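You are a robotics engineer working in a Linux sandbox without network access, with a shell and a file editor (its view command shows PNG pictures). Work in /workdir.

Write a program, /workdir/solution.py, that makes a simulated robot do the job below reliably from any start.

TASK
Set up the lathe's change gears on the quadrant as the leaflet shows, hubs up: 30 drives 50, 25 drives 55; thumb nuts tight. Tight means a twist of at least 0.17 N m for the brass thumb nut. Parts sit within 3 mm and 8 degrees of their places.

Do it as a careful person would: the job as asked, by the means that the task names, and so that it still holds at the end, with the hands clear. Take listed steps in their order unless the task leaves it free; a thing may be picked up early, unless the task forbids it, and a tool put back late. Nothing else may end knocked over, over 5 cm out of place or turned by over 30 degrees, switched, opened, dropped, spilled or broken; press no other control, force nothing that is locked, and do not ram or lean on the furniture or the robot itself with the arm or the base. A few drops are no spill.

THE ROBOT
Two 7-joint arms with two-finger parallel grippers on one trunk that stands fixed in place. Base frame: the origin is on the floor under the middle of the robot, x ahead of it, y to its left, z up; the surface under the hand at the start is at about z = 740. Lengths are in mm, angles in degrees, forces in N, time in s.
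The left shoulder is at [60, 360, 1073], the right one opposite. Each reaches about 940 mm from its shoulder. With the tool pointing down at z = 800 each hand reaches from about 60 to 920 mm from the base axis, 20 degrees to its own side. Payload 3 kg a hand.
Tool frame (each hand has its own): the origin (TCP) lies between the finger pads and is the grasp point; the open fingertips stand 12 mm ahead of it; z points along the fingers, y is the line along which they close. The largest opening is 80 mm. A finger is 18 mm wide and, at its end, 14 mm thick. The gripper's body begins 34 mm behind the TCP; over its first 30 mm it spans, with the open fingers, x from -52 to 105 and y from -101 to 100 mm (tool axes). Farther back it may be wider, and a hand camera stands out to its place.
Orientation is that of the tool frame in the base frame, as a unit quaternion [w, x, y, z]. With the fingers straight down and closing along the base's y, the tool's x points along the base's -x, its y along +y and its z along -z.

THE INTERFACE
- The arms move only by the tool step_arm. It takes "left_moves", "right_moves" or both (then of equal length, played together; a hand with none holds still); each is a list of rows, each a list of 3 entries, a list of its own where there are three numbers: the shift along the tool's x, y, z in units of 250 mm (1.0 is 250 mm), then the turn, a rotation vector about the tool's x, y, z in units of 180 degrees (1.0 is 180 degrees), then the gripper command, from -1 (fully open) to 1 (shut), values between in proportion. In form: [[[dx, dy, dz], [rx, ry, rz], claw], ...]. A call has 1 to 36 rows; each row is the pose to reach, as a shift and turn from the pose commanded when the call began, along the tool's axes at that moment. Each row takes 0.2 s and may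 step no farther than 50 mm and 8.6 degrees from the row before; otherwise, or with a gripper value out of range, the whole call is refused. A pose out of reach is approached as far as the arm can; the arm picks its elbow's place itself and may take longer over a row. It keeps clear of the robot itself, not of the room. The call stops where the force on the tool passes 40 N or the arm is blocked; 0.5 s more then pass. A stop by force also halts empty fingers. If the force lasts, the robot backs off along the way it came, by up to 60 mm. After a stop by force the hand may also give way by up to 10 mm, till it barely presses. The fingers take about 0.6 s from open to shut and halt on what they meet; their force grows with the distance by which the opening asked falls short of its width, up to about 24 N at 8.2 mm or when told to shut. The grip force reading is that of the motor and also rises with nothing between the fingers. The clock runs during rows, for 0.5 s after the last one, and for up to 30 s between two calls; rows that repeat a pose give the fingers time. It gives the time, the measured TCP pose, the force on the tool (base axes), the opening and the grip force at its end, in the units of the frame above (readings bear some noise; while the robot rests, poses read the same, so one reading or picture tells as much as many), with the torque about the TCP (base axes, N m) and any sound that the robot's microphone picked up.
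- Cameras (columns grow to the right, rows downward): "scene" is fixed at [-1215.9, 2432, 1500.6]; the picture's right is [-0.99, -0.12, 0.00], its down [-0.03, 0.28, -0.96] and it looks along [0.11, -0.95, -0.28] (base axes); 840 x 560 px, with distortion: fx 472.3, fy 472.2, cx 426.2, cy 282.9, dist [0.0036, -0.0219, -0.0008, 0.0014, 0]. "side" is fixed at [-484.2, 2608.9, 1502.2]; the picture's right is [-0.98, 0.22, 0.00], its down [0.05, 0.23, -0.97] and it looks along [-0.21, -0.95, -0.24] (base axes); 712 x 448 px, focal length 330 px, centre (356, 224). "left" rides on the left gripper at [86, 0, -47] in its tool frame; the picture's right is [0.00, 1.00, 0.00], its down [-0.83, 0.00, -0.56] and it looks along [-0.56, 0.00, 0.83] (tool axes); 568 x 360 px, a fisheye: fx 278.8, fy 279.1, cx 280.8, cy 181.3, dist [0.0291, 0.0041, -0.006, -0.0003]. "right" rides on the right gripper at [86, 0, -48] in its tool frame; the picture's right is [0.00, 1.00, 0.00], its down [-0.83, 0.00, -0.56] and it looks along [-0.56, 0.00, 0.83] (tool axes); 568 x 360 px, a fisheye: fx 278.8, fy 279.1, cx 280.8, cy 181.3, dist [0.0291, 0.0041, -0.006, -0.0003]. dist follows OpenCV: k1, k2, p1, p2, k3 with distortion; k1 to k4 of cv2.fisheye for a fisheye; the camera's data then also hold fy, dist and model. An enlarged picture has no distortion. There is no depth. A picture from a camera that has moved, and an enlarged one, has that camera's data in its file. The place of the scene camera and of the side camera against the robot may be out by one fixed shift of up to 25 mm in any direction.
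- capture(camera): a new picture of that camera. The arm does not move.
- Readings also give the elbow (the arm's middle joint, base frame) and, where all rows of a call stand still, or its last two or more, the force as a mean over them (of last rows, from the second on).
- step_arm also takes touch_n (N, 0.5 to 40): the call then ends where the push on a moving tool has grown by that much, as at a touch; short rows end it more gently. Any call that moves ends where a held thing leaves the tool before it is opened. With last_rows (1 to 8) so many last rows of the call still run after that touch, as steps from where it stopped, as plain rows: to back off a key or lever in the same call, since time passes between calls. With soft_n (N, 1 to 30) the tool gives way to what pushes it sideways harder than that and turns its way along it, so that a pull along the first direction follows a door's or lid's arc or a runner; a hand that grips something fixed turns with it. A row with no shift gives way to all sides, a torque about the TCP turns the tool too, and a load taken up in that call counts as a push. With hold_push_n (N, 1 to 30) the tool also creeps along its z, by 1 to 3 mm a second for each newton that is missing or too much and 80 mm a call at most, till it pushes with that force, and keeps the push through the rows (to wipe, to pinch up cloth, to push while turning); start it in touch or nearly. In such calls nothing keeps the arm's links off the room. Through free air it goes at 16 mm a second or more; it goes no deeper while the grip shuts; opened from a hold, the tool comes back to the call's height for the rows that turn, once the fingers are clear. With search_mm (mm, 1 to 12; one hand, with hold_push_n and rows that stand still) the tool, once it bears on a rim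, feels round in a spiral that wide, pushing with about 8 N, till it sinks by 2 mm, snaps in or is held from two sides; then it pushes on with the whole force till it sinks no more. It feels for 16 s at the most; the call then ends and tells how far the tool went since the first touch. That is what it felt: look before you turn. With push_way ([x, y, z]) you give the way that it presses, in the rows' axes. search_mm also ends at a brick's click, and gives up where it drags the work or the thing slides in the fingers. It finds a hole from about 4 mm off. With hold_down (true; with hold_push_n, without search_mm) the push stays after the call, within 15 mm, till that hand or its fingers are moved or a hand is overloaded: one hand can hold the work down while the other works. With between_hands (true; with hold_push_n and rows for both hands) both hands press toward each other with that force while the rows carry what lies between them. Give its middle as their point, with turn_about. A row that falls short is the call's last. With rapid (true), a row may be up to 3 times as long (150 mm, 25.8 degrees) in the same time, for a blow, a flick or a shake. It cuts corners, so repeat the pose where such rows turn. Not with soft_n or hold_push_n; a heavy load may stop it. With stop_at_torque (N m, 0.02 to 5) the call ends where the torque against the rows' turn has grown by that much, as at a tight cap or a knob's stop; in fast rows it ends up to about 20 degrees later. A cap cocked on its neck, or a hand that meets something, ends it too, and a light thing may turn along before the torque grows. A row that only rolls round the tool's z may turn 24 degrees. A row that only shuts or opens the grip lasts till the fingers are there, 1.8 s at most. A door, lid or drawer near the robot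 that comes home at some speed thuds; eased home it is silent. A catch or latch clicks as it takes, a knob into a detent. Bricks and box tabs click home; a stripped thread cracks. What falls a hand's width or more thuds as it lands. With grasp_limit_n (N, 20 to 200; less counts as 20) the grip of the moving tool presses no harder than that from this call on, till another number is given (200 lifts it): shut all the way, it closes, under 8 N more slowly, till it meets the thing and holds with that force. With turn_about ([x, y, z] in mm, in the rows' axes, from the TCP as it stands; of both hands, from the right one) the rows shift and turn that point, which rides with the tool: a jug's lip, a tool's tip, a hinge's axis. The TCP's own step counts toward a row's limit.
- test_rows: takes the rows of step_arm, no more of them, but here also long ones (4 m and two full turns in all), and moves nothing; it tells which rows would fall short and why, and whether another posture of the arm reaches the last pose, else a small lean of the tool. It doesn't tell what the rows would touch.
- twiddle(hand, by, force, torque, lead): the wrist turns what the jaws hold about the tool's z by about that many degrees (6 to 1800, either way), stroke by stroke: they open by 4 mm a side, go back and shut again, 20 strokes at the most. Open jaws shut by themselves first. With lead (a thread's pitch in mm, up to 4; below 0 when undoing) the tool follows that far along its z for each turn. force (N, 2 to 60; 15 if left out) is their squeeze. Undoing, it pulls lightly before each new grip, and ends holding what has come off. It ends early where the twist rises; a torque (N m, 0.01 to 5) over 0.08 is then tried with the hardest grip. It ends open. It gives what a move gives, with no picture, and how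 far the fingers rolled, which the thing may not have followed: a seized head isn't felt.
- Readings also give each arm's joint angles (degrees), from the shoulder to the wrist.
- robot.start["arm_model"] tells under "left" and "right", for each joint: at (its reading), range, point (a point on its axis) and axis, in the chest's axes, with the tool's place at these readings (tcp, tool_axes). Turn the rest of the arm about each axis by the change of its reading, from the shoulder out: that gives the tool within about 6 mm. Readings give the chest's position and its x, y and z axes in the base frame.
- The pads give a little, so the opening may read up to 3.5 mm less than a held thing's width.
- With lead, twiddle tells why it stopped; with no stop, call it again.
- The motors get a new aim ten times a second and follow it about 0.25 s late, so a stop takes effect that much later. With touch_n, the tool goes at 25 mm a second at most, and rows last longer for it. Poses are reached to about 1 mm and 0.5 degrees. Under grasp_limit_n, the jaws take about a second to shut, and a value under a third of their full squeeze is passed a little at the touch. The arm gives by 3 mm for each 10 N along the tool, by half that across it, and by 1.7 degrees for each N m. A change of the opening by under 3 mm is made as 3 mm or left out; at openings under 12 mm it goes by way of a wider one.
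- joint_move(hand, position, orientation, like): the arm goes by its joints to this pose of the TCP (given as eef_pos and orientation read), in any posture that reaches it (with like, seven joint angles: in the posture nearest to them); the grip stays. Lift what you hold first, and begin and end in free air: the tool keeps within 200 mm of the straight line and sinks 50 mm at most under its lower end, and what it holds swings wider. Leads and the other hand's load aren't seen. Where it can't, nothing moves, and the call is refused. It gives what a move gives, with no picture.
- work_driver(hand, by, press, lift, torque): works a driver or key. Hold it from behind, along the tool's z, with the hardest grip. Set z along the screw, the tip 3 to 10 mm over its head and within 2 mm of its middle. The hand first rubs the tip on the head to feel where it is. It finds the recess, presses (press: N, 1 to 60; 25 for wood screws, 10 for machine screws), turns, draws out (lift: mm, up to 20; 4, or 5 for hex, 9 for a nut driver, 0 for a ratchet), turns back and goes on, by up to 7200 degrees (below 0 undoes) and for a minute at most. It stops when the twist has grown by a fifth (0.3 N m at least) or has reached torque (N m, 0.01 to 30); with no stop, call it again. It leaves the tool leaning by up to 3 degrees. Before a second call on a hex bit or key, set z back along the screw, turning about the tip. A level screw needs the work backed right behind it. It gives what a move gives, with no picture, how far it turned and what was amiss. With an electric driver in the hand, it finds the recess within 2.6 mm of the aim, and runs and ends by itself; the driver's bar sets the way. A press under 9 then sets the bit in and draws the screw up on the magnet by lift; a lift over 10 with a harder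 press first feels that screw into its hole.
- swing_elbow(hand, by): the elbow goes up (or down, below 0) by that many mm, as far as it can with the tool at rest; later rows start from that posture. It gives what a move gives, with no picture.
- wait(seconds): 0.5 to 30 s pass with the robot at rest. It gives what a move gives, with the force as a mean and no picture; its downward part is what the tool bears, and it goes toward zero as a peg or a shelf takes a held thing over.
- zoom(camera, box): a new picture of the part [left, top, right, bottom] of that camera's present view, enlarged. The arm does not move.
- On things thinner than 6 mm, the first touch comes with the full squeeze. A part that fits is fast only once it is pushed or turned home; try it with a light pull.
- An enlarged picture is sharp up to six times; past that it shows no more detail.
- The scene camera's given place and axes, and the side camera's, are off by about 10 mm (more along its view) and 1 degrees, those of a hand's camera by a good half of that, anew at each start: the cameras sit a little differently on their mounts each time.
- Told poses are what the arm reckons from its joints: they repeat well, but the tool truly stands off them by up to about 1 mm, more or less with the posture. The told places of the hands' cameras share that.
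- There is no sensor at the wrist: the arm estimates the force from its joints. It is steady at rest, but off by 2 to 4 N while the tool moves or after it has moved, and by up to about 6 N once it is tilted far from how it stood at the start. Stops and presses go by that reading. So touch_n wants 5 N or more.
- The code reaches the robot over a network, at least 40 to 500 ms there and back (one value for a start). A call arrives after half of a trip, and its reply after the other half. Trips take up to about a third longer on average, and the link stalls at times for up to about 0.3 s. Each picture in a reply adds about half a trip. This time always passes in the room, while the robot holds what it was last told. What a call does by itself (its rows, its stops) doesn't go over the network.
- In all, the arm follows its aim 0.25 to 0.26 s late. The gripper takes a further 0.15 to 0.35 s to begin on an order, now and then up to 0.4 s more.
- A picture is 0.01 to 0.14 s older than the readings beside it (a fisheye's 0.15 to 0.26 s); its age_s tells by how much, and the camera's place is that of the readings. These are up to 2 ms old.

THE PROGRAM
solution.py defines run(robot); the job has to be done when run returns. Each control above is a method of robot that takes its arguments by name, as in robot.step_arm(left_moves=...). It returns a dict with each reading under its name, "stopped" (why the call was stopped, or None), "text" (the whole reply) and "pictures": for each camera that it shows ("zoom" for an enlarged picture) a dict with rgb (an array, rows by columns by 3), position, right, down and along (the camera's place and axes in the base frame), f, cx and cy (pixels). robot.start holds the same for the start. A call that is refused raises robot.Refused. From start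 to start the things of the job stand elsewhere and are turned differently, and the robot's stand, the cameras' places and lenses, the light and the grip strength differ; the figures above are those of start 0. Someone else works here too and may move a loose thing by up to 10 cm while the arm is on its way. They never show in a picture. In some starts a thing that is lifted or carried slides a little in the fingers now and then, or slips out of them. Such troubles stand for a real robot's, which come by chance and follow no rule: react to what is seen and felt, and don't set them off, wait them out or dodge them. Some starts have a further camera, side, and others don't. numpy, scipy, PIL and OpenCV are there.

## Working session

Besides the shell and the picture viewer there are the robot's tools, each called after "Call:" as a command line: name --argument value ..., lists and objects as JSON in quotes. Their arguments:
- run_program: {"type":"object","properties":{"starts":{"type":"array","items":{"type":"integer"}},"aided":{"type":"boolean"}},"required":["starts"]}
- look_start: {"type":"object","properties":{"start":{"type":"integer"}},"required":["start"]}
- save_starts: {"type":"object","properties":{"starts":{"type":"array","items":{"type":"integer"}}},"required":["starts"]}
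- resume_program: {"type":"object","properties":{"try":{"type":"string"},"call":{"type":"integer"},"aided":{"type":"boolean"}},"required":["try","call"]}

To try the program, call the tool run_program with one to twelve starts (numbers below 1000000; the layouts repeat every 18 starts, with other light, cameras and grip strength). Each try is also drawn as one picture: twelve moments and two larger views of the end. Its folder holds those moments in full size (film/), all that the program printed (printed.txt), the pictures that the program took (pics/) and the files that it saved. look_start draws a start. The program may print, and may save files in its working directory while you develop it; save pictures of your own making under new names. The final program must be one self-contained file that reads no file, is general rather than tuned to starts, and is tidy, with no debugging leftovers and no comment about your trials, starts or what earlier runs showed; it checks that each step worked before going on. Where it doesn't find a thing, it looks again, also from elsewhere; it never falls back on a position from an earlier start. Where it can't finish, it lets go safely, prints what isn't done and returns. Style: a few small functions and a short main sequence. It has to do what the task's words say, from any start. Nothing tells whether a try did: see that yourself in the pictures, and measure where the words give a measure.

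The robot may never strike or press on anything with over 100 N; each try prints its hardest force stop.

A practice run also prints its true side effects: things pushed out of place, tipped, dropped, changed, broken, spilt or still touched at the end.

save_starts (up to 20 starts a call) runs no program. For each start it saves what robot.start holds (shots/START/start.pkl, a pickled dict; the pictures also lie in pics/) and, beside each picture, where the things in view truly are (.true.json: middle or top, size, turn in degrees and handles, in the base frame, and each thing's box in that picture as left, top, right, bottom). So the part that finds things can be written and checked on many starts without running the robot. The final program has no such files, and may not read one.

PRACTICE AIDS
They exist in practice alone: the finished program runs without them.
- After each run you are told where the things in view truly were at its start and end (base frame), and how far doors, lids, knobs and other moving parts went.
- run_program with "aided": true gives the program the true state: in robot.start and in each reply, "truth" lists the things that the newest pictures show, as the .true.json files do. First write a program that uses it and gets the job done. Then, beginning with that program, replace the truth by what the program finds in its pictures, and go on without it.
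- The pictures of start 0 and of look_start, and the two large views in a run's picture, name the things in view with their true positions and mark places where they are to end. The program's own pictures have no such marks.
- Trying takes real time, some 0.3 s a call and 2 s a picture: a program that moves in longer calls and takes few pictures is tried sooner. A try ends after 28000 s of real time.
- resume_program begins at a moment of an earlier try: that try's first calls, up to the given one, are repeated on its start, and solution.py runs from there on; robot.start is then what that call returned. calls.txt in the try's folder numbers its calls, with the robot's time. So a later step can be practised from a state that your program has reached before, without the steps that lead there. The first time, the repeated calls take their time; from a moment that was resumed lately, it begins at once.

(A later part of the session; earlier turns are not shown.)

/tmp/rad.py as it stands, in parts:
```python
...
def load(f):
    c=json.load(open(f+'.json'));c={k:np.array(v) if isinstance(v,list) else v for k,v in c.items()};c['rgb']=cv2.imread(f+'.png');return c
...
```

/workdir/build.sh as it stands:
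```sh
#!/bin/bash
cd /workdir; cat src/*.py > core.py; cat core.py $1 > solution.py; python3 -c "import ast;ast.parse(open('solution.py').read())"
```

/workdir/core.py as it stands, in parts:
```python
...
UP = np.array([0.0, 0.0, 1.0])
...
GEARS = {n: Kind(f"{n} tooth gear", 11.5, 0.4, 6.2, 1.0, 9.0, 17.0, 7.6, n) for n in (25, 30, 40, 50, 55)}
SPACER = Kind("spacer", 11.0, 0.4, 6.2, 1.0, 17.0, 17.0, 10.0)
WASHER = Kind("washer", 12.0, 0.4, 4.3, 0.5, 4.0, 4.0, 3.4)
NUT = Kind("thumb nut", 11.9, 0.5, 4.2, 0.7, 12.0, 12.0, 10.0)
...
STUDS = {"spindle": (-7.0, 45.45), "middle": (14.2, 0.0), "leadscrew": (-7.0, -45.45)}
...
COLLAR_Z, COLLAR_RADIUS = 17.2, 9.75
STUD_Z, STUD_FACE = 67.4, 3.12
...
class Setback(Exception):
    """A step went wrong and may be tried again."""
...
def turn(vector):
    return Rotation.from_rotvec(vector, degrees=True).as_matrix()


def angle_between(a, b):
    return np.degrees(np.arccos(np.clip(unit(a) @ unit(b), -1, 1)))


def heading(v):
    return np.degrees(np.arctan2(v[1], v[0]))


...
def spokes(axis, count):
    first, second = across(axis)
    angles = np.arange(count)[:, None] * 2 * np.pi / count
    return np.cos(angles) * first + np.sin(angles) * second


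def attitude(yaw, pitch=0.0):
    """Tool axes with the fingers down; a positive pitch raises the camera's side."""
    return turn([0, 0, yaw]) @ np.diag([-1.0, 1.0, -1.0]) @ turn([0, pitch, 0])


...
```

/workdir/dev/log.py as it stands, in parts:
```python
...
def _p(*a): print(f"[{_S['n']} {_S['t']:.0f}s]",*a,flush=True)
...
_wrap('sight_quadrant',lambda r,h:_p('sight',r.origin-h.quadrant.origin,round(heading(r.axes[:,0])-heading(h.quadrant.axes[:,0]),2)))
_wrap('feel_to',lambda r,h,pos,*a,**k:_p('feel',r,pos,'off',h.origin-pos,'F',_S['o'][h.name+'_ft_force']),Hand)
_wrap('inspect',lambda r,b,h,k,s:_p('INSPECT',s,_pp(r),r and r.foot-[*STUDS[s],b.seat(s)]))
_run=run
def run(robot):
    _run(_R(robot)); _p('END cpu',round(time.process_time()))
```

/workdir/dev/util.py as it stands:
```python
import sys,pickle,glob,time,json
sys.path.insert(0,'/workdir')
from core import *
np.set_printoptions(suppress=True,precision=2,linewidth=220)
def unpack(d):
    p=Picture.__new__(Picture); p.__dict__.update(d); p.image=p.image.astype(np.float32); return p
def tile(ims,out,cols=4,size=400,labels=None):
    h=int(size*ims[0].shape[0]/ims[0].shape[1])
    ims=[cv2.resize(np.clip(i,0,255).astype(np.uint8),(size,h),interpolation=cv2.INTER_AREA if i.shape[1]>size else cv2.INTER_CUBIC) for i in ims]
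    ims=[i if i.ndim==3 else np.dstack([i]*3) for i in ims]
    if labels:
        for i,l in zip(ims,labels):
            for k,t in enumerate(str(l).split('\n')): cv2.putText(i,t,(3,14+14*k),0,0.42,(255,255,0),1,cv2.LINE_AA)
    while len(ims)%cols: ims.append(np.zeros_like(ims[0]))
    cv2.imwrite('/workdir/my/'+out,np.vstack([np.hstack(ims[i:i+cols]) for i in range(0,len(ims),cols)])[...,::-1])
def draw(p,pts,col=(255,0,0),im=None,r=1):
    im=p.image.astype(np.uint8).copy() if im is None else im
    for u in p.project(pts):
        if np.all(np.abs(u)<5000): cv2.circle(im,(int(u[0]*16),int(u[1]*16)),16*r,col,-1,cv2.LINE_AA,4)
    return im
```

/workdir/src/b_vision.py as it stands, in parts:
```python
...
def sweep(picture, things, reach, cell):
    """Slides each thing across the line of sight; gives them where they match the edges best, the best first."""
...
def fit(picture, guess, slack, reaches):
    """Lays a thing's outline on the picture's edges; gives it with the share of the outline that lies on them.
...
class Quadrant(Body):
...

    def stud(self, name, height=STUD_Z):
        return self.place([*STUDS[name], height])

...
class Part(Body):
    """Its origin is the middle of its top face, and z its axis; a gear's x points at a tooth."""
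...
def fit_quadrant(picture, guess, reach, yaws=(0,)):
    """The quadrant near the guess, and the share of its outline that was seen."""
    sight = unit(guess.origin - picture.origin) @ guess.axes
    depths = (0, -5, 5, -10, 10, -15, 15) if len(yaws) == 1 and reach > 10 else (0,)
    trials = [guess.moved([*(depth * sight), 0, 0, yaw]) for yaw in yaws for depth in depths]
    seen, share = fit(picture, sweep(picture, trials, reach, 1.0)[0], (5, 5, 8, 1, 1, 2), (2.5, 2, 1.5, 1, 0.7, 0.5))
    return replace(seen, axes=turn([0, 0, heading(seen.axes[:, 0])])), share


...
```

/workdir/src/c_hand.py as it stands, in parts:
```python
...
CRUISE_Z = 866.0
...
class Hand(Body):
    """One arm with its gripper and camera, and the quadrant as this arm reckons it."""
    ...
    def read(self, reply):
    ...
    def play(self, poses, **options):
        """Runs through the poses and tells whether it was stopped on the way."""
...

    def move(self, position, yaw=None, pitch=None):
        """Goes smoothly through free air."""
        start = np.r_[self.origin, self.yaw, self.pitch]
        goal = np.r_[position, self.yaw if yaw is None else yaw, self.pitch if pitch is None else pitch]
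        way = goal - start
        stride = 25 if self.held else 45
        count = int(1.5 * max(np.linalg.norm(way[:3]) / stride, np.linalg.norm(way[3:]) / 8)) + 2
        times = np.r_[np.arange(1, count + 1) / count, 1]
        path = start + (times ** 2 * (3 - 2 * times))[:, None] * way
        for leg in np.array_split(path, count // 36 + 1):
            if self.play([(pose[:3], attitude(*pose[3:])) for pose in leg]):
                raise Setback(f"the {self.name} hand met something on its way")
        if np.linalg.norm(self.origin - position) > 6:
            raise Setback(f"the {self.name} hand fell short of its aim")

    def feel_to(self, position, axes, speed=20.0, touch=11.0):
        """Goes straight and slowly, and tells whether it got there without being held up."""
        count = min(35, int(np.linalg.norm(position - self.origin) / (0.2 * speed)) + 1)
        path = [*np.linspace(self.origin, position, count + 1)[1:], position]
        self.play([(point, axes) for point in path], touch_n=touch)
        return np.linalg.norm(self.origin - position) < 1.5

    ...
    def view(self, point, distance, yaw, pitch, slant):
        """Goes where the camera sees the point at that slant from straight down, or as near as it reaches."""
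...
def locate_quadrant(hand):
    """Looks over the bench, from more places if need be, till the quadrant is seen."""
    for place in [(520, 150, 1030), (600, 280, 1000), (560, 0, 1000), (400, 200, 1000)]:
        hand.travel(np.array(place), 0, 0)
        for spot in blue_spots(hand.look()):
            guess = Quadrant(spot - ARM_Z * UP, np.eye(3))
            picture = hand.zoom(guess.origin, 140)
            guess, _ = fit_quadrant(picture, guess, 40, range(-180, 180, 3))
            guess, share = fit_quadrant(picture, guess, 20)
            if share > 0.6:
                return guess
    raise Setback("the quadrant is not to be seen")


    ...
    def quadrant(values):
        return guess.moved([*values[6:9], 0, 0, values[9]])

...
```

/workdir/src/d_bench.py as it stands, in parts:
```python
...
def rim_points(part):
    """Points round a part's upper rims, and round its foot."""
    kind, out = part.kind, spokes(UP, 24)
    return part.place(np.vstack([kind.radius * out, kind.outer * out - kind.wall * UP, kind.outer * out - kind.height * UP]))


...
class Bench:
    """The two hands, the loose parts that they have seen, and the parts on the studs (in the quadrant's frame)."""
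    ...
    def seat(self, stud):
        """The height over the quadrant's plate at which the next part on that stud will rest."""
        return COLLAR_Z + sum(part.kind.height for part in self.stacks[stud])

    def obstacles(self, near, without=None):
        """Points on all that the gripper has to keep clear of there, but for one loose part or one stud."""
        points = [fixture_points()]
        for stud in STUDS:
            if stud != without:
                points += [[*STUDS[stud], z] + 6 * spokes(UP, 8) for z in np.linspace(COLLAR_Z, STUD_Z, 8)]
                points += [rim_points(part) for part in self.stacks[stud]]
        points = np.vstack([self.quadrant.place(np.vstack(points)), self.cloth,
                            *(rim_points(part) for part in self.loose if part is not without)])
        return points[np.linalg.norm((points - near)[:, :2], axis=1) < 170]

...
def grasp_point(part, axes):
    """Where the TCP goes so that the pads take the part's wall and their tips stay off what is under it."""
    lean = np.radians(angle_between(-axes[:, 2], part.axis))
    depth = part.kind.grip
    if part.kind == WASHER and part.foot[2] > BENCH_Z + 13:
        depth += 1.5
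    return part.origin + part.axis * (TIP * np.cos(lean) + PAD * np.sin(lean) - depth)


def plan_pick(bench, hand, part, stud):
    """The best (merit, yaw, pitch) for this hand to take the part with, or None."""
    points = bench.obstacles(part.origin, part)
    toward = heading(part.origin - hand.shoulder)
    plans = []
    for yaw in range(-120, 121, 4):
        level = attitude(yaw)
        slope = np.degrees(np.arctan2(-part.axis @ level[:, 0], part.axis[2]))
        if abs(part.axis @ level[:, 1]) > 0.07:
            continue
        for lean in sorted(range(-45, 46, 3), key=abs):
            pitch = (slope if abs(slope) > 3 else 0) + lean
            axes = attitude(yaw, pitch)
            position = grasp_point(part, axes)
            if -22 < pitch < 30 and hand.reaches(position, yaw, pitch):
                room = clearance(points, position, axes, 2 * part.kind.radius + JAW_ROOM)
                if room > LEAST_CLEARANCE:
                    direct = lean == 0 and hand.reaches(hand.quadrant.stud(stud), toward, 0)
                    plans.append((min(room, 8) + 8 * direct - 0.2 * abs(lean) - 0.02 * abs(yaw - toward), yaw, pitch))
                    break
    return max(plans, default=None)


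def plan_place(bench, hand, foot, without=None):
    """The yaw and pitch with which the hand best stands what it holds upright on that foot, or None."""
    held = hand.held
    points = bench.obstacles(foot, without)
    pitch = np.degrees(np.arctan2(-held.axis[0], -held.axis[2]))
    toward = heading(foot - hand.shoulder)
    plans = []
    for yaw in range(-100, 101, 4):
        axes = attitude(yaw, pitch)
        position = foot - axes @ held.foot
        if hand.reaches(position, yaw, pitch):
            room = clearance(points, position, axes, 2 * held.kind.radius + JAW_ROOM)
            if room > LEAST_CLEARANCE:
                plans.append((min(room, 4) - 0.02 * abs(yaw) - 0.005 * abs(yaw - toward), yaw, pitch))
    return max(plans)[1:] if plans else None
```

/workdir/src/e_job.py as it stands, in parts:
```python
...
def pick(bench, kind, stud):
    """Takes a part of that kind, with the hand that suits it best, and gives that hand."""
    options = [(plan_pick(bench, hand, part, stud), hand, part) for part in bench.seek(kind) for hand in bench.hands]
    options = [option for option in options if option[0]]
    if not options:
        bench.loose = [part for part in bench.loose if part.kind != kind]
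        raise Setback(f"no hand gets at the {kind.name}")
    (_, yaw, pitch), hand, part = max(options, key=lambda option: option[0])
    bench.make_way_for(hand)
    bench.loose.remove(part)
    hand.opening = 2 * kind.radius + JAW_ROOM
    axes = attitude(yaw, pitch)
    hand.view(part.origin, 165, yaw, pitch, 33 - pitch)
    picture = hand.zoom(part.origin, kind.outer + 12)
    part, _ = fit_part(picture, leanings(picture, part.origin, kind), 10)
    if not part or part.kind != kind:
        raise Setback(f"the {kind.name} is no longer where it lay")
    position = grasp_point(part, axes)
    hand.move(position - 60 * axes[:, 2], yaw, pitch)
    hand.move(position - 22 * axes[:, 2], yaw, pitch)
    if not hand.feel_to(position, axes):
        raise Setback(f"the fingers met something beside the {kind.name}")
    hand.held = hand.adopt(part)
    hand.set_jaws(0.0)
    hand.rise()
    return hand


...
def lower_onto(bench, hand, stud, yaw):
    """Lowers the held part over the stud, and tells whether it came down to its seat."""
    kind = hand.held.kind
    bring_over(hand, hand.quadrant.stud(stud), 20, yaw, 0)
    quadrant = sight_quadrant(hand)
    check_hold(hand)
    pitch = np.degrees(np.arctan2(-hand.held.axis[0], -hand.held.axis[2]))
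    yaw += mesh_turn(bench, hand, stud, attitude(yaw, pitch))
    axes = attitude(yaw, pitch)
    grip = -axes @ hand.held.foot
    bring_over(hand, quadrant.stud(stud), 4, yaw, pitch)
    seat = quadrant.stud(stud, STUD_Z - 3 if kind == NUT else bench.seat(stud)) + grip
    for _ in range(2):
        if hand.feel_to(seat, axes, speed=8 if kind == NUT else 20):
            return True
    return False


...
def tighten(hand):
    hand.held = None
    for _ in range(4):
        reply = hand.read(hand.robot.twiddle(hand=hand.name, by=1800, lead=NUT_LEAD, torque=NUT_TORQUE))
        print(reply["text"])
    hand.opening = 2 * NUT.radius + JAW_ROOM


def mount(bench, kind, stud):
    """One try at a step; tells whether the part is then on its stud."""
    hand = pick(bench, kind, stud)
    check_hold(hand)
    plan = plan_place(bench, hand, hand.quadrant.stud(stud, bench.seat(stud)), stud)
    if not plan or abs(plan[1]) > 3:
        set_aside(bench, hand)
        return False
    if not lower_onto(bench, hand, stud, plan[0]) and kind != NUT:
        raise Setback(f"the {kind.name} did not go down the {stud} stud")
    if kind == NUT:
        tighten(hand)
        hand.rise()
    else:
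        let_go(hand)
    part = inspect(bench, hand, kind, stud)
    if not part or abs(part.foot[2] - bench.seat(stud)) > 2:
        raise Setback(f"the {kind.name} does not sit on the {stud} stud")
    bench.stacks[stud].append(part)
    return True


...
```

```bash
cd /workdir && cut -c1-170 runs/017_start2/printed.txt | head -150
```

```text
[17 26s] cal left [740.02  55.12 762.37] 0.41
[30 51s] cal right [739.66  55.7  762.07] -0.06
[34 58s]   id [766.17 364.12 760.  ] 50 tooth gear [766.22 363.26 763.27] ax [0.   0.01 1.  ] ph -2.4
[35 58s]   id [682.17 328.12 760.  ] 30 tooth gear [683.22 327.23 764.3 ] ax [0. 0. 1.] ph 2.1
[36 58s]   id [671.67 266.62 760.  ] spacer [671.67 266.01 766.66] ax [0.01 0.09 1.  ] ph -0.1
[37 58s]   id [635.67 139.12 760.  ] washer [635.44 138.4  758.74] ax [0.01 0.03 1.  ] ph -0.0
[38 58s]   id [785.67 260.62 760.  ] spacer [783.96 261.07 763.63] ax [-0.  0.  1.] ph -0.0
[39 58s]   id [634.17 259.12 760.  ] washer [634.75 258.87 759.35] ax [0.01 0.   1.  ] ph 0.1
[40 58s]   id [634.17 197.62 760.  ] washer [635.19 198.84 759.7 ] ax [-0.    0.01  1.  ] ph -0.0
[41 58s]   id [742.17 361.12 760.  ] None
[44 73s]   id [549.17 119.54 760.  ] thumb nut [551.84 116.55 752.26] ax [-0.01 -0.    1.  ] ph -0.0
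[48 80s]   id [690.88 -77.38 760.  ] 25 tooth gear [690.53 -77.4  765.27] ax [-0. -0.  1.] ph -1.4
[49 80s]   id [ 620.38 -153.88  760.  ] thumb nut [ 619.9  -152.11  762.63] ax [-0.04  0.    1.  ] ph -0.1
[50 80s]   id [ 695.38 -195.88  760.  ] 40 tooth gear [ 695.36 -194.29  765.34] ax [0. 0. 1.] ph -0.1
[51 80s]   id [ 791.38 -194.38  760.  ] 55 tooth gear [ 790.47 -194.21  765.43] ax [ 0. -0.  1.] ph 1.6
[52 80s]   id [ 765.88 -192.88  760.  ] None
[55 91s]   id [503.89 -24.95 760.  ] thumb nut [506.   -23.05 754.24] ax [-0.    0.02  1.  ] ph -0.1
[58 99s]   fit 30 tooth gear [684.63 328.48 765.02] ax [0. 0. 1.] ph 2.1 0.95
[61 104s] feel True [684.63 328.5  769.86] off [0.47 0.2  0.44] F [0.7, 3.1, -1.4]
[63 108s] picked left yaw -4 pitch 0 w 22.4 30 tooth gear [ 0.45 -0.23  5.28] ax [ 0.  0. -1.] ph 174.1
[64 108s]   fit 30 tooth gear [684.53 329.23 859.9 ] ax [0. 0. 1.] ph 2.0 0.92
[64 108s] hold 30 tooth gear [0.4  0.63 5.9 ] ax [-0.  0. -1.] ph 174.2 w 22.4
[64 108s] plan_place (0, np.float64(0.05384363137857339))
[66 113s] sight [ 0.45  0.35 -0.24] 0.1
[67 113s]   fit 30 tooth gear [733.48 100.21 865.35] ax [0. 0. 1.] ph 1.4 0.93
[67 113s] hold 30 tooth gear [0.19 0.57 6.75] ax [ 0.    0.01 -1.  ] ph 178.6 w 22.4
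[69 118s] feel True [733.11 100.39 803.08] off [0.49 0.21 0.42] F [4.0, 3.1, -2.2]
[73 122s]   fit 30 tooth gear [732.93 101.02 796.33] ax [-0.  0.  1.] ph 1.4 0.8
[73 122s] INSPECT spindle 30 tooth gear [-6.77 45.95 33.96] ax [-0.  0.  1.] ph 0.9 [ 0.28  0.42 -0.24]
[75 125s]   fit spacer [784.71 261.32 764.31] ax [0. 0. 1.] ph 0.0 0.96
[78 131s] feel True [784.71 261.33 766.76] off [0.59 0.07 0.24] F [-1.0, 3.5, -1.9]
[80 135s] picked left yaw -8 pitch 0 w 21.2 spacer [ 0.6  -0.17  2.68] ax [-0.01  0.01 -1.  ] ph 172.2
[81 135s]   fit spacer [784.94 262.32 862.8 ] ax [0.   0.02 1.  ] ph -0.0 0.9
[81 135s] hold spacer [-0.04  0.65  2.9 ] ax [-0.01  0.01 -1.  ] ph 172.2 w 21.2
[81 135s] plan_place (0, np.float64(0.3118443459664296))
[83 139s] sight [-0.18  0.29 -0.89] 0.12
[84 139s]   fit spacer [732.1   10.47 866.88] ax [0.   0.01 1.  ] ph 7.4 0.88
[84 139s] hold spacer [0.11 0.67 2.82] ax [-0.    0.01 -1.  ] ph 172.2 w 21.2
[86 145s] feel True [733.54   9.37 798.5 ] off [0.56 0.33 0.4 ] F [-1.0, 1.8, 2.4]
[90 149s]   fit spacer [732.98  10.1  796.17] ax [-0.01  0.01  1.  ] ph 0.0 0.76
[90 149s] INSPECT leadscrew spacer [ -7.37 -44.97  33.8 ] ax [-0.01  0.01  1.  ] ph -0.4 [-0.24  0.39 -0.4 ]
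[92 153s]   fit 50 tooth gear [767.38 363.31 764.67] ax [ 0.01 -0.    1.  ] ph -2.4 0.9
[95 159s] feel True [767.43 363.3  769.56] off [-0.03  0.5   0.34] F [0.2, 0.8, 0.1]
[97 162s] picked left yaw -28 pitch 0 w 22.8 50 tooth gear [-0.22 -0.45  5.23] ax [-0.01  0.01 -1.  ] ph 154.3
[98 162s]   fit 50 tooth gear [768.15 363.   860.61] ax [0. 0. 1.] ph -2.4 0.92
[98 162s] hold 50 tooth gear [-0.52  0.61  5.29] ax [ 0.  0. -1.] ph 154.3 w 22.8
[98 162s] plan_place (-52, np.float64(-0.0002549000657544613))
[100 168s] sight [-0.02  0.1  -0.25] -0.02
[101 168s]   fit 50 tooth gear [755.28  55.48 866.94] ax [0.   0.01 1.  ] ph -25.8 0.94
[101 168s] hold 50 tooth gear [-0.47  0.62  5.27] ax [-0.    0.01 -1.  ] ph 154.4 w 22.8
[103 173s] feel True [753.56  55.29 801.59] off [0.54 0.11 0.21] F [0.1, 2.7, -1.9]
[107 179s]   fit 50 tooth gear [754.39  55.67 796.4 ] ax [-0.    0.01  1.  ] ph 0.0 0.75
[107 179s] INSPECT middle 50 tooth gear [14.37  0.45 34.03] ax [-0.    0.01  1.  ] ph -0.4 [ 0.2   0.34 -0.17]
[109 182s]   fit spacer [672.3  267.62 764.69] ax [-0.    0.01  1.  ] ph 0.0 0.98
[112 188s] feel True [672.3  267.66 767.56] off [-0.   -0.26  0.14] F [-1.5, 1.6, -1.2]
[114 192s] picked left yaw 36 pitch 4 w 20.8 spacer [-0.31  0.18  3.  ] ax [ 0.05  0.01 -1.  ] ph -144.2
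[115 192s]   fit spacer [676.93 272.08 862.61] ax [-0.  0.  1.] ph 0.0 0.88
[115 192s] hold spacer [-0.36  0.62  3.67] ax [ 0.06  0.01 -1.  ] ph -144.2 w 20.8
[115 192s] plan_place (0, np.float64(-3.7082447350081305))
[115 192s] plan_place (0, np.float64(-3.7082447350081305))
[118 201s] feel True [477.24  59.5  759.5 ] off [ 0.16 -0.    0.6 ] F [-0.4, 1.4, 1.0]
[122 207s]   fit spacer [479.12  58.97 754.9 ] ax [-0.    0.01  1.  ] ph -0.0 0.98
[125 212s] feel True [479.12  59.   758.17] off [-0.52 -0.5  -0.07] F [0.8, 0.0, -1.2]
[127 217s] picked left yaw -36 pitch -6 w 21.2 spacer [0.21 0.68 3.2 ] ax [-0.1   0.01 -0.99] ph 143.8
[128 217s]   fit spacer [470.61  65.81 863.2 ] ax [0.   0.01 1.  ] ph -0.0 0.85
[128 217s] hold spacer [0.26 0.65 2.69] ax [-0.11  0.01 -0.99] ph 143.8 w 21.2
[128 217s] plan_place (-8, np.float64(6.0560374379164905))
[128 217s] plan_place (0, np.float64(6.0560374379164905))
[131 224s]    * step_arm left [483.4, 59.3, 759.5] [-0.4, 3.0, 0.3] 21.2 stopped in row 9 (left hand): the force on the tool changed by as much as was asked; the commande
[131 224s] feel True [484.14  59.46 758.27] off [-0.74 -0.16  1.23] F [-0.4, 3.0, 0.3]
[135 229s]   fit spacer [479.86  59.11 755.17] ax [0.   0.01 1.  ] ph -0.0 0.99
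[138 235s] feel True [479.86  59.14 759.12] off [ 0.84  0.66 -0.32] F [0.5, 1.4, -1.0]
[140 238s] picked left yaw -16 pitch 12 w 20.8 spacer [-0.13 -0.88  3.68] ax [ 0.21  0.   -0.98] ph 163.9
[141 238s]   fit spacer [501.47  54.13 862.37] ax [-0. -0.  1.] ph -0.0 0.88
[141 238s] hold spacer [-0.47  0.59  3.71] ax [ 0.2  -0.01 -0.98] ph 163.9 w 20.8
[141 238s] plan_place (0, np.float64(-11.738484390905722))
[141 238s] plan_place (0, np.float64(-11.738484390905722))
[144 245s]    * step_arm left [472.9, 59.6, 761.7] [-1.3, 1.0, -0.1] 20.8 stopped in row 9 (left hand): the force on the tool changed by as much as was asked; the command
[144 245s] feel False [472.04  59.27 758.13] off [0.86 0.33 3.57] F [-1.3, 1.0, -0.1]
[148 251s]   fit spacer [478.31  60.08 755.17] ax [0.   0.01 1.  ] ph -0.0 0.98
[151 256s] feel True [478.33  60.11 759.93] off [-0.23 -0.21 -0.13] F [1.0, 1.1, -1.7]
[153 260s]    * step_arm left [454.0, 64.2, 826.1] [-1.2, 2.2, -0.5] 0.0 stopped in row 5 (left hand): the held thing left the tool; the commanded pose is now the measure
the spacer is not between the fingers
[159 267s]   id [468.17  62.54 760.  ] spacer [468.56  60.88 754.72] ax [-0.    0.02  1.  ] ph -0.1
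[161 272s]   fit spacer [468.37  61.61 754.54] ax [-0.    0.01  1.  ] ph 0.0 0.95
[164 277s] feel True [468.36  61.62 757.  ] off [0.04 0.18 0.3 ] F [2.4, 0.0, 1.1]
[166 281s] picked left yaw -36 pitch 0 w 21.0 spacer [-0.09 -0.19  2.76] ax [ 0.01  0.01 -1.  ] ph 143.8
[167 281s]   fit spacer [469.    61.85 864.35] ax [ 0.01 -0.    1.  ] ph -0.0 0.88
[167 281s] hold spacer [-0.14  0.67  2.05] ax [-0.01  0.   -1.  ] ph 143.8 w 21.0
[167 281s] plan_place (0, np.float64(0.409521223414912))
[169 286s] sight [ 0.35  0.25 -0.09] 0.09
[170 286s]   fit spacer [732.28 101.35 867.63] ax [-0.  0.  1.] ph 36.2 0.89
[170 286s] hold spacer [-0.17  0.65  2.07] ax [-0.01  0.   -1.  ] ph 143.8 w 21.0
[172 291s] feel True [733.02 100.17 815.55] off [0.48 0.33 0.35] F [3.3, 1.8, 0.3]
[176 295s]   fit spacer [732.99 100.43 813.98] ax [-0.01  0.    1.  ] ph -0.0 0.83
[176 295s] INSPECT spindle spacer [-6.71 45.35 51.61] ax [-0.01  0.    1.  ] ph -0.4 [ 0.38 -0.15  0.41]
[178 299s]   fit 25 tooth gear [690.78 -78.24 764.14] ax [ 0.01 -0.    1.  ] ph -1.1 0.94
[181 304s] feel True [690.83 -78.26 769.03] off [ 0.17 -0.54 -0.33] F [-1.1, 3.2, -1.0]
the 25 tooth gear is not between the fingers
[191 319s]   id [624.88 -66.88 760.  ] 25 tooth gear [626.44 -68.18 764.82] ax [0.01 0.   1.  ] ph 0.5
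[192 319s]   id [ 765.88 -192.88  760.  ] None
[195 330s]   fit 25 tooth gear [626.93 -68.28 764.32] ax [ 0.01 -0.    1.  ] ph 0.8 0.95
[198 336s] feel True [626.96 -68.29 769.17] off [ 0.14  0.09 -0.67] F [-0.5, 1.0, -1.5]
[200 340s] picked left yaw -36 pitch 0 w 22.4 25 tooth gear [ 0.11 -0.18  4.17] ax [-0.01  0.01 -1.  ] ph 142.9
[201 340s]   fit 25 tooth gear [626.2  -67.76 858.27] ax [0.01 0.01 1.  ] ph 0.2 0.94
[201 340s] hold 25 tooth gear [0.81 0.6  5.93] ax [-0.01  0.01 -1.  ] ph 143.6 w 22.4
[201 340s] plan_place (0, np.float64(0.35697399517604184))
[203 343s] sight [ 0.01  0.18 -0.54] 0.03
[204 343s]   fit 25 tooth gear [753.63  56.08 867.52] ax [0.   0.01 1.  ] ph 36.6 0.94
[204 343s] hold 25 tooth gear [0.9  0.6  5.87] ax [-0.01  0.01 -1.  ] ph 143.5 w 22.4
[206 348s] feel True [755.34  54.92 818.9 ] off [0.46 0.28 0.6 ] F [0.5, 3.0, -0.6]
[210 352s]   fit 25 tooth gear [754.24  55.44 813.76] ax [0. 0. 1.] ph -6.6 0.83
[210 352s] INSPECT middle 25 tooth gear [14.21  0.21 51.39] ax [0. 0. 1.] ph -7.0 [0.01 0.13 0.19]
[213 359s]   fit 55 tooth gear [ 790.99 -193.73  765.52] ax [0. 0. 1.] ph 1.8 0.95
[216 364s] feel True [ 791.   -193.72  770.34] off [ 0.5  -0.48  0.16] F [-0.7, 1.4, 3.5]
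[218 368s] picked right yaw 12 pitch 0 w 22.4 55 tooth gear [0.41 0.56 4.98] ax [-0.  0. -1.] ph -170.1
[219 368s]   fit 55 tooth gear [ 788.88 -193.79  860.11] ax [-0.01  0.    1.  ] ph 1.6 0.93
[219 368s] hold 55 tooth gear [1.83 0.6  5.59] ax [ 0.  0. -1.] ph -169.9 w 22.4
[219 368s] plan_place (12, np.float64(-0.2849572098430681))
[221 372s] sight [-0.2   0.2   0.01] 0.08
[222 372s]   fit 55 tooth gear [732.16  10.5  860.5 ] ax [-0.01  0.    1.  ] ph 5.2 0.94
[222 372s] hold 55 tooth gear [ 1.75  0.58 11.8 ] ax [ 0.01  0.   -1.  ] ph -173.2 w 22.0
[224 377s] feel True [734.05  10.27 825.09] off [ 0.45 -0.07  0.51] F [-0.8, 0.5, 3.0]
[228 381s]   fit 55 tooth gear [732.66  10.11 814.18] ax [0. 0. 1.] ph -0.3 0.83
[228 381s] INSPECT leadscrew 55 tooth gear [ -6.95 -45.6   52.11] ax [0. 0. 1.] ph -0.2 [ 0.01 -0.17  0.91]
[231 389s]   fit washer [635.42 200.19 759.18] ax [-0.  0.  1.] ph -0.0 0.9
[234 394s] feel True [635.4  200.19 766.71] off [ 0.2   0.01 -0.41] F [1.3, 1.3, 0.4]
[236 398s] picked left yaw -16 pitch 0 w 22.6 washer [ 0.16 -0.08  7.12] ax [ 0.  0. -1.] ph 163.9
[237 398s]   fit washer [636.04 200.84 858.47] ax [0.01 0.   1.  ] ph 0.5 0.9
[237 398s] hold washer [-0.45  0.59  7.33] ax [ 0.  0. -1.] ph 163.9 w 22.6
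[237 398s] plan_place (0, np.float64(-0.07371004889493303))
[239 401s] sight [ 0.27  0.45 -0.45] 0.05
[240 401s]   fit washer [733.48  99.51 854.42] ax [-0.01  0.    1.  ] ph 16.0 0.88
[240 401s] hold washer [-0.96  0.52  7.68] ax [ 0.01  0.   -1.  ] ph 163.9 w 22.6
[242 405s] feel True [731.88 100.46 824.79] off [0.52 0.24 0.61] F [0.2, 1.3, 2.3]
[246 409s]   fit washer [733.45 100.97 817.5 ] ax [-0.  0.  1.] ph 0.0 0.73
[246 409s] INSPECT spindle washer [-6.24 45.9  55.13] ax [-0.  0.  1.] ph -0.4 [ 0.76  0.45 -0.07]
[248 412s]   fit washer [635.63 140.12 759.32] ax [0. 0. 1.] ph -0.0 0.84
[251 417s] feel True [635.64 140.15 766.86] off [ 0.46 -0.45 -0.26] F [0.5, 2.2, -1.7]
[253 421s] picked left yaw -20 pitch 0 w 22.8 washer [0.57 0.24 7.28] ax [ 0.  0. -1.] ph 159.9
[254 421s]   fit washer [635.15 140.84 858.67] ax [0.   0.01 1.  ] ph -0.0 0.86
[254 421s] hold washer [0.57 0.58 7.13] ax [-0.    0.01 -1.  ] ph 159.9 w 22.8
[254 421s] plan_place (0, np.float64(0.0034149249776768164))
[256 424s] sight [ 0.    0.23 -0.2 ] 0.07
[257 424s]   fit washer [754.63  55.92 854.6 ] ax [0.   0.01 1.  ] ph 20.5 0.86
[257 424s] hold washer [0.45 0.62 7.2 ] ax [ 0.    0.01 -1.  ] ph 159.9 w 22.8
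[259 428s] feel False [754.65  54.87 824.57] off [ 0.25 -0.07  3.03] F [-0.1, 3.7, 3.1]
[260 429s] feel False [754.65  54.87 824.57] off [ 0.25 -0.07  2.83] F [0.6, 2.8, 6.5]
the washer did not go down the middle stud
[261 430s] plan_place (0, np.float64(-0.10366870990014894))
```

```bash
cd /workdir && python3 - <<'E'
s=open('src/b_vision.py').read()
s=s.replace('''    seen, share = fit(picture, sweep(picture, trials, reach, 1.0)[0], (5, 5, 8, 1, 1, 2), (2.5, 2, 1.5, 1, 0.7, 0.5))
    return replace(seen, axes=turn([0, 0, heading(seen.axes[:, 0])])), share
''','''    return fit(picture, sweep(picture, trials, reach, 1.0)[0], (5, 5, 8, 1, 1, 2), (2.5, 2, 1.5, 1, 0.7, 0.5))
''')
s=s.replace('''    def stud(self, name, height=STUD_Z):''','''    def levelled(self):
        return replace(self, axes=turn([0, 0, heading(self.axes[:, 0])]))

    def stud(self, name, height=STUD_Z):''')
open('src/b_vision.py','w').write(s)
s=open('src/c_hand.py').read()
s=s.replace('''            guess, share = fit_quadrant(picture, guess, 20)
            if share > 0.6:
                return guess
''','''            guess, share = fit_quadrant(picture, guess.levelled(), 20)
            if share > 0.6:
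                return guess.levelled()
''')
a=s.index('    def move('); b=s.index('    def feel_to')
s=s[:a]+'''    def move(self, position, yaw=None, pitch=None):
        """Goes smoothly through free air."""
        goal = np.r_[position, self.yaw if yaw is None else yaw, self.pitch if pitch is None else pitch]
        for _ in range(3):
            start = np.r_[self.origin, self.yaw, self.pitch]
            way = goal - start
            count = int(1.5 * max(np.linalg.norm(way[:3]) / (25 if self.held else 45), np.linalg.norm(way[3:]) / 8)) + 2
            times = np.r_[np.arange(1, count + 1) / count, 1]
            path = start + (times ** 2 * (3 - 2 * times))[:, None] * way
            for leg in np.array_split(path, count // 36 + 1):
                if self.play([(pose[:3], attitude(*pose[3:])) for pose in leg]):
                    raise Setback(f"the {self.name} hand met something on its way")
            if np.linalg.norm(self.origin - position) < 3:
                return
        raise Setback(f"the {self.name} hand fell short of its aim")

'''+s[b:]
s=s.replace('''def feel_to(self, position, axes, speed=20.0, touch=11.0):
        """Goes straight and slowly, and tells whether it got there without being held up."""''','''def feel_to(self, position, axes, speed=20.0, touch=11.0):
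        """Goes straight and slowly till it is there or is held up; gives the distance that is left."""''').replace("return np.linalg.norm(self.origin - position) < 1.5","return np.linalg.norm(self.origin - position)")
open('src/c_hand.py','w').write(s)

s=open('src/d_bench.py').read()
s=s.replace('''there, but for one loose part or one stud."""''','''there, but for one loose part."""''')
s=s.replace('''            if stud != without:
                points += [[*STUDS[stud], z] + 6 * spokes(UP, 8) for z in np.linspace(COLLAR_Z, STUD_Z, 8)]
                points += [rim_points(part) for part in self.stacks[stud]]
''','''            points += [[*STUDS[stud], z] + 6 * spokes(UP, 8) for z in np.linspace(COLLAR_Z, STUD_Z, 8)]
            points += [rim_points(part) for part in self.stacks[stud]]
''')
s=s.replace('''        if abs(part.axis @ level[:, 1]) > 0.07:
            continue''','''        if abs(axis @ level[:, 1]) > 0.05:
            continue''').replace('''        slope = np.degrees(np.arctan2(-part.axis @ level[:, 0], part.axis[2]))''','''        slope = np.degrees(np.arctan2(-axis @ level[:, 0], axis[2]))''').replace("pitch = (slope if abs(slope) > 3 else 0) + lean","pitch = slope + lean").replace('''    toward = heading(part.origin - hand.shoulder)
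''','''    toward = heading(part.origin - hand.shoulder)
    axis = part.axis if angle_between(part.axis, UP) > 7 else UP
''')
s=s.replace('def plan_place(bench, hand, foot, without=None):','def plan_place(bench, hand, foot):').replace('bench.obstacles(foot, without)','bench.obstacles(foot)').replace("    pitch = np.degrees(np.arctan2(-held.axis[0], -held.axis[2]))\n","    pitch = upright_pitch(held)\n")
s=s.replace('''def plan_place(''','''def upright_pitch(held):
    """The tool's pitch at which a part held like that stands upright."""
    return np.degrees(np.arctan2(held.axis[0], -held.axis[2]))


def plan_place(''')
s=s.replace("depth += 1.5","depth += 1.2")
open('src/d_bench.py','w').write(s)

s=open('src/e_job.py').read()
s=s.replace('''    axes = attitude(yaw, pitch)
    hand.view(part.origin, 165''','''    hand.view(part.origin, 165''')
s=s.replace('''    position = grasp_point(part, axes)
    hand.move(position - 60 * axes[:, 2], yaw, pitch)
''','''    _, yaw, pitch = plan_pick(bench, hand, part, stud) or (0, yaw, pitch)
    axes = attitude(yaw, pitch)
    position = grasp_point(part, axes)
    hand.move(position + axes[:, 2] * max(CRUISE_Z - position[2], 30) / axes[2, 2], yaw, pitch)
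''').replace("if not hand.feel_to(position, axes):","if hand.feel_to(position, axes) > 2.5:")
s=s.replace("pitch = np.degrees(np.arctan2(-hand.held.axis[0], -hand.held.axis[2]))","pitch = upright_pitch(hand.held)")
s=s.replace("if hand.feel_to(seat, axes, speed=8 if kind == NUT else 20):","if hand.feel_to(seat, axes, speed=8 if kind == NUT else 20) < 3.5:")
s=s.replace("bench.seat(stud)), stud)","bench.seat(stud)))")
s=s.replace("if not plan or abs(plan[1]) > 3:","if not plan or abs(plan[1]) > (3 if kind == NUT else 15):")
s=s.replace('''        print(reply["text"])
''','''        print([l for l in reply["text"].split("\\n") if l.startswith(hand.name+"_") or not ("_" in l.split(":")[0] or "chest" in l)])
        if 'twist' in reply["text"]: break
''').replace("for _ in range(4):\n        reply","for _ in range(3):\n        reply")
open('src/e_job.py','w').write(s)

s=open('dev/log.py').read()
s=s.replace("_p('feel',r,pos","_p('feel',round(r,1),pos")
s=s.replace('''_run=run
''','''_mount=mount
def mount(bench,kind,stud):
    hs=[{k:v for k,v in h.__dict__.items() if k not in('robot','quadrant','held')} for h in bench.hands]
    P=lambda x:(x.origin,x.axes,x.kind.name)
    pickle.dump((hs,[(h.quadrant.origin,h.quadrant.axes) for h in bench.hands],[P(x) for x in bench.loose],{k:[P(x) for x in v] for k,v in bench.stacks.items()},bench.cloth),open(f"state{_S['n']:03d}.pkl",'wb'))
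    _p('== STEP',kind.name,stud)
    return _mount(bench,kind,stud)
def _restore(robot,blob):
    import base64,zlib
    hs,qs,loose,stacks,cl=pickle.loads(zlib.decompress(base64.b64decode(blob)))
    K={k.name:k for k in (*GEARS.values(),SPACER,WASHER,NUT)}; P=lambda t:Part(t[0],t[1],K[t[2]])
    b=Bench.__new__(Bench); b.hands=[]
    for d,q in zip(hs,qs):
        h=Hand.__new__(Hand); h.__dict__.update(d); h.robot=robot; h.held=None; h.quadrant=Quadrant(*q,False); b.hands.append(h)
    b.loose=[P(t) for t in loose]; b.stacks={k:[P(t) for t in v] for k,v in stacks.items()}; b.cloth=cl
    return b
_run=run
''')
open('dev/log.py','w').write(s)
E
./build.sh dev/log.py
```

```text
(no output)
```

Call:
run_program --starts '[1]'

```text
start 1: the program ran to its end; ended at 479 s after 280 calls; force stops 0; side effects: none; picture: runs/018_start1/film.png
truly, at the start (base frame, mm): twenty five tooth gear middle [641.0, -118.0, 757.0], turned 103.0 degrees; thirty tooth gear middle [724.0, 206.0, 757.0], turned 178.0 degrees; fifty tooth gear middle [565.0, 337.0, 757.0], turned 132.0 degrees; fifty five tooth gear middle [778.0, -246.0, 757.0], turned 39.0 degrees; bronze spacer middle [777.0, 119.0, 757.0], turned -100.0 degrees; bronze spacer middle [764.0, 295.0, 757.0], turned 165.0 degrees; black stud washer middle [585.0, 260.0, 759.0], turned -90.0 degrees; black stud washer middle [585.0, 200.0, 759.0], turned -90.0 degrees; black stud washer middle [585.0, 140.0, 759.0], turned -90.0 degrees; brass thumb nut middle [499.0, 14.0, 746.0], turned 17.0 degrees; brass thumb nut middle [500.0, -46.0, 746.0], turned 113.0 degrees; brass thumb nut middle [599.0, 67.0, 755.0], turned 32.0 degrees; gear quadrant middle [690.0, 55.0, 790.0], turned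 -90.0 degrees; gear kit board middle [670.0, 55.0, 751.0], turned -90.0 degrees; yellow duster middle [678.0, 525.0, 766.0], its own corners [[654.0, 479.0, 741.0], [568.0, 539.0, 744.0], [713.0, 518.0, 810.0], [729.0, 438.0, 747.0]], 19% lying open; forty tooth gear middle [645.0, -195.0, 757.0], turned -90.0 degrees
truly, at the end (base frame, mm): twenty five tooth gear middle [704.0, 55.0, 806.0], turned 143.0 degrees; thirty tooth gear middle [682.0, 101.0, 789.0], turned 174.0 degrees; fifty tooth gear middle [704.0, 55.0, 789.0], turned 83.0 degrees; fifty five tooth gear middle [683.0, 9.0, 806.0], turned 36.0 degrees; bronze spacer middle [682.0, 100.0, 806.0], turned -84.0 degrees; bronze spacer middle [682.0, 10.0, 789.0], turned 168.0 degrees; black stud washer middle [585.0, 260.0, 759.0], turned -90.0 degrees; black stud washer middle [429.0, 91.0, 742.0], turned 69.0 degrees; black stud washer middle [682.0, 100.0, 817.0], turned -134.0 degrees; brass thumb nut middle [499.0, 14.0, 746.0], turned 17.0 degrees; brass thumb nut middle [500.0, -46.0, 746.0], turned 113.0 degrees; brass thumb nut middle [599.0, 67.0, 755.0], turned 32.0 degrees; forty tooth gear middle [645.0, -195.0, 757.0], turned -90.0 degrees; gear kit board middle [670.0, 55.0, 751.0], turned -90.0 degrees; gear quadrant middle [690.0, 55.0, 790.0], turned -90.0 degrees; gear leaflet middle [931.0, 39.0, 873.0], turned -91.0 degrees
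[236 400s] feel 1.3 [429.57  89.81 752.92] off [ 0.03 -0.51  1.18] F [-0.3, 0.9, 3.6]
[238 404s] == STEP washer spindle
[240 406s]   fit washer [429.58  89.1  744.22] ax [-0.01  0.01  1.  ] ph -0.0 0.93
[243 412s] feel 0.4 [429.52  89.15 753.3 ] off [ 0.28 -0.15 -0.3 ] F [-0.1, 0.6, 2.2]
[245 416s] picked left yaw -36 pitch 0 w 22.4 washer [ 0.26 -0.02  8.78] ax [ 0.01 -0.   -1.  ] ph 144.2
[246 416s]   fit washer [430.11  88.82 857.88] ax [-0. -0.  1.] ph 0.1 0.83
[246 416s] hold washer [-0.67  0.11  8.82] ax [ 0. -0. -1.] ph 144.2 w 22.4
[246 416s] plan_place (0, np.float64(0.05795299050816766))
[248 421s] sight [ 0.11 -0.16 -0.1 ] -0.0
[249 421s]   fit washer [682.71 100.68 855.11] ax [0. 0. 1.] ph 35.7 0.87
[249 421s] hold washer [-0.51  0.13  8.69] ax [-0. -0. -1.] ph 144.2 w 22.4
[251 425s]    * step_arm left [683.1, 100.1, 832.8] [-2.8, 0.6, 1.3] 22.4 stopped in row 7 (left hand): the force on the tool changed by as much as was asked; the commanded pose now lies on the row's line, as far along as the tool got []
[251 425s] feel 5.1 [682.63 100.4  827.77] off [ 0.47 -0.3   5.03] F [-2.8, 0.6, 1.3]
[252 426s] feel 5.0 [682.63 100.4  827.77] off [ 0.77 -0.5   4.93] F [-2.8, 0.0, 8.8]
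the washer did not go down the spindle stud
[254 429s] plan_place (0, np.float64(-0.016518906536790584))
[257 438s] feel 1.4 [429.49  89.86 751.69] off [ 0.31 -0.36  1.31] F [-1.3, 0.7, 2.7]
[259 441s] == STEP washer spindle
[261 444s]   fit washer [429.72  89.19 744.36] ax [-0.01  0.01  1.  ] ph 0.0 0.92
[264 450s] feel 0.9 [429.65  89.25 753.45] off [-0.55 -0.65  0.15] F [-1.1, 0.8, 0.4]
[266 454s] picked left yaw -36 pitch 0 w 22.4 washer [-0.14  0.82  9.25] ax [ 0.01  0.   -1.  ] ph 143.7
[267 454s]   fit washer [429.18  88.93 856.61] ax [0.   0.01 1.  ] ph -0.1 0.87
[267 454s] hold washer [-0.56 -0.03  9.29] ax [ 0.  0. -1.] ph 143.8 w 22.4
[267 454s] plan_place (0, np.float64(0.1584935347399893))
[269 459s] sight [ 0.04 -0.08 -0.23] -0.0
[270 459s]   fit washer [683.75 101.61 856.34] ax [-0.01  0.    1.  ] ph 36.4 0.84
[270 459s] hold washer [-0.79 -0.07  9.46] ax [ 0.  0. -1.] ph 143.8 w 22.4
[272 463s] feel 4.8 [682.31 100.7  828.41] off [ 0.59 -0.2   4.79] F [-0.2, 0.4, 9.7]
[273 464s] feel 4.7 [682.31 100.7  828.41] off [ 0.79 -0.5   4.59] F [-3.4, 1.3, 18.7]
the washer did not go down the spindle stud
[275 466s] plan_place (0, np.float64(0.1500965138874377))
[278 475s] feel 0.9 [429.24  90.08 752.47] off [0.36 0.42 0.73] F [-2.1, 2.0, 2.2]
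[280 479s] END cpu 42
```

```bash
cd /workdir && grep -E "cal |STEP|INSPECT|^the|\*|hold washer|feel [2-9]" runs/018_start1/printed.txt | cut -c1-150 | head -60; ls runs/018_start1/*.pkl | tail -12; cat > /tmp/v.py <<'E'
import sys; sys.path.insert(0,'/workdir/dev')
from util import *
fs=sorted(glob.glob('runs/018_start1/p*_fit.pkl'))
ims=[];lab=[]
for f in fs[2:4]+fs[10:12]+fs[-10:-2]:
    d,e=pickle.load(open(f,'rb')); ims.append(d['image']); lab.append(f[-12:])
tile(ims,'a.png',4,400,lab)
E
python3 /tmp/v.py
```

```text
[17 29s] cal left [690.    55.25 763.97] -0.04
[30 54s] cal right [689.63  55.22 763.26] 0.14
[54 95s] == STEP 30 tooth gear spindle
[72 126s] INSPECT spindle 30 tooth gear [-6.97 45.84 34.62] ax [-0. -0.  1.] ph 5.6 [0.05 0.44 0.42]
[72 126s] == STEP spacer leadscrew
[89 155s] INSPECT leadscrew spacer [ -6.95 -45.08  34.6 ] ax [-0.01 -0.    1.  ] ph 0.0 [0.15 0.39 0.4 ]
[89 155s] == STEP 50 tooth gear middle
[106 186s] INSPECT middle 50 tooth gear [14.6   0.27 34.46] ax [0. 0. 1.] ph -3.2 [0.34 0.21 0.26]
[106 186s] == STEP spacer spindle
[123 210s] INSPECT spindle spacer [-6.82 45.74 51.76] ax [ 0. -0.  1.] ph 0.0 [0.14 0.31 0.56]
[123 210s] == STEP 25 tooth gear middle
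[140 235s] INSPECT middle 25 tooth gear [15.09  0.04 52.67] ax [-0. -0.  1.] ph -0.9 [0.92 0.06 1.47]
[140 235s] == STEP 55 tooth gear leadscrew
[158 265s] INSPECT leadscrew 55 tooth gear [ -6.42 -45.61  51.37] ax [-0.    0.01  1.  ] ph -3.3 [ 0.66 -0.3   0.17]
[158 265s] == STEP washer spindle
[166 278s] hold washer [-1.8   0.04  9.17] ax [ 0.02  0.   -1.  ] ph -135.9 w 22.1
[169 282s] hold washer [-1.48 -0.03  8.99] ax [ 0.02  0.   -1.  ] ph -135.9 w 22.1
[175 290s] INSPECT spindle washer [-7.85 45.57 57.64] ax [0.06 0.01 1.  ] ph -0.2 [-1.08  0.07  2.45]
the washer does not sit on the spindle stud
[175 290s] == STEP washer spindle
[184 307s] hold washer [-0.52  0.05  9.73] ax [ 0.01  0.01 -1.  ] ph 164.0 w 22.1
[187 310s] hold washer [-0.42  0.    9.67] ax [ 0.01  0.01 -1.  ] ph 164.1 w 22.1
[189 314s] feel 4.8 [682.75 100.86 828.8 ] off [0.25 0.04 4.8 ] F [-0.6, 1.7, 9.2]
[190 316s]    * step_arm left [683.0, 100.7, 833.5] [1.0, 1.2, 0.5] 22.1 stopped in row 3 (left hand): the force on the tool changed by as much as was
[190 316s] feel 4.7 [682.75 100.86 828.8 ] off [ 0.25 -0.16  4.7 ] F [1.0, 1.2, 0.5]
the washer did not go down the spindle stud
[196 330s] == STEP washer spindle
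[204 342s] hold washer [-0.42  0.14  9.78] ax [ 0. -0. -1.] ph 144.0 w 22.4
[207 347s] hold washer [-0.31  0.14  9.68] ax [ 0. -0. -1.] ph 144.0 w 22.4
[209 351s] feel 4.8 [682.89 100.62 828.85] off [ 0.41 -0.12  4.75] F [-2.4, 1.5, 8.4]
[210 352s] feel 4.4 [682.89 100.62 828.85] off [ 0.81 -0.32  4.35] F [-4.4, 3.9, 16.4]
the washer did not go down the spindle stud
[217 367s] == STEP washer spindle
[225 379s] hold washer [-0.48  0.13  9.96] ax [ 0.   -0.01 -1.  ] ph 143.9 w 22.4
[228 384s] hold washer [-0.44  0.16  9.92] ax [ 0.   -0.01 -1.  ] ph 143.9 w 22.4
[230 387s] feel 5.0 [682.7  100.5  828.97] off [ 1.1  -0.    4.83] F [-2.1, 2.7, 8.3]
[231 389s] feel 5.0 [682.7  100.5  828.97] off [ 1.1  -0.    4.83] F [-1.2, 2.6, 16.2]
the washer did not go down the spindle stud
[238 404s] == STEP washer spindle
[246 416s] hold washer [-0.67  0.11  8.82] ax [ 0. -0. -1.] ph 144.2 w 22.4
[249 421s] hold washer [-0.51  0.13  8.69] ax [-0. -0. -1.] ph 144.2 w 22.4
[251 425s]    * step_arm left [683.1, 100.1, 832.8] [-2.8, 0.6, 1.3] 22.4 stopped in row 7 (left hand): the force on the tool changed by as much as wa
[251 425s] feel 5.1 [682.63 100.4  827.77] off [ 0.47 -0.3   5.03] F [-2.8, 0.6, 1.3]
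[252 426s] feel 5.0 [682.63 100.4  827.77] off [ 0.77 -0.5   4.93] F [-2.8, 0.0, 8.8]
the washer did not go down the spindle stud
[259 441s] == STEP washer spindle
[267 454s] hold washer [-0.56 -0.03  9.29] ax [ 0.  0. -1.] ph 143.8 w 22.4
[270 459s] hold washer [-0.79 -0.07  9.46] ax [ 0.  0. -1.] ph 143.8 w 22.4
[272 463s] feel 4.8 [682.31 100.7  828.41] off [ 0.59 -0.2   4.79] F [-0.2, 0.4, 9.7]
[273 464s] feel 4.7 [682.31 100.7  828.41] off [ 0.79 -0.5   4.59] F [-3.4, 1.3, 18.7]
the washer did not go down the spindle stud
runs/018_start1/state054.pkl
runs/018_start1/state072.pkl
runs/018_start1/state089.pkl
runs/018_start1/state106.pkl
runs/018_start1/state123.pkl
runs/018_start1/state140.pkl
runs/018_start1/state158.pkl
runs/018_start1/state175.pkl
runs/018_start1/state196.pkl
runs/018_start1/state217.pkl
runs/018_start1/state238.pkl
runs/018_start1/state259.pkl
```

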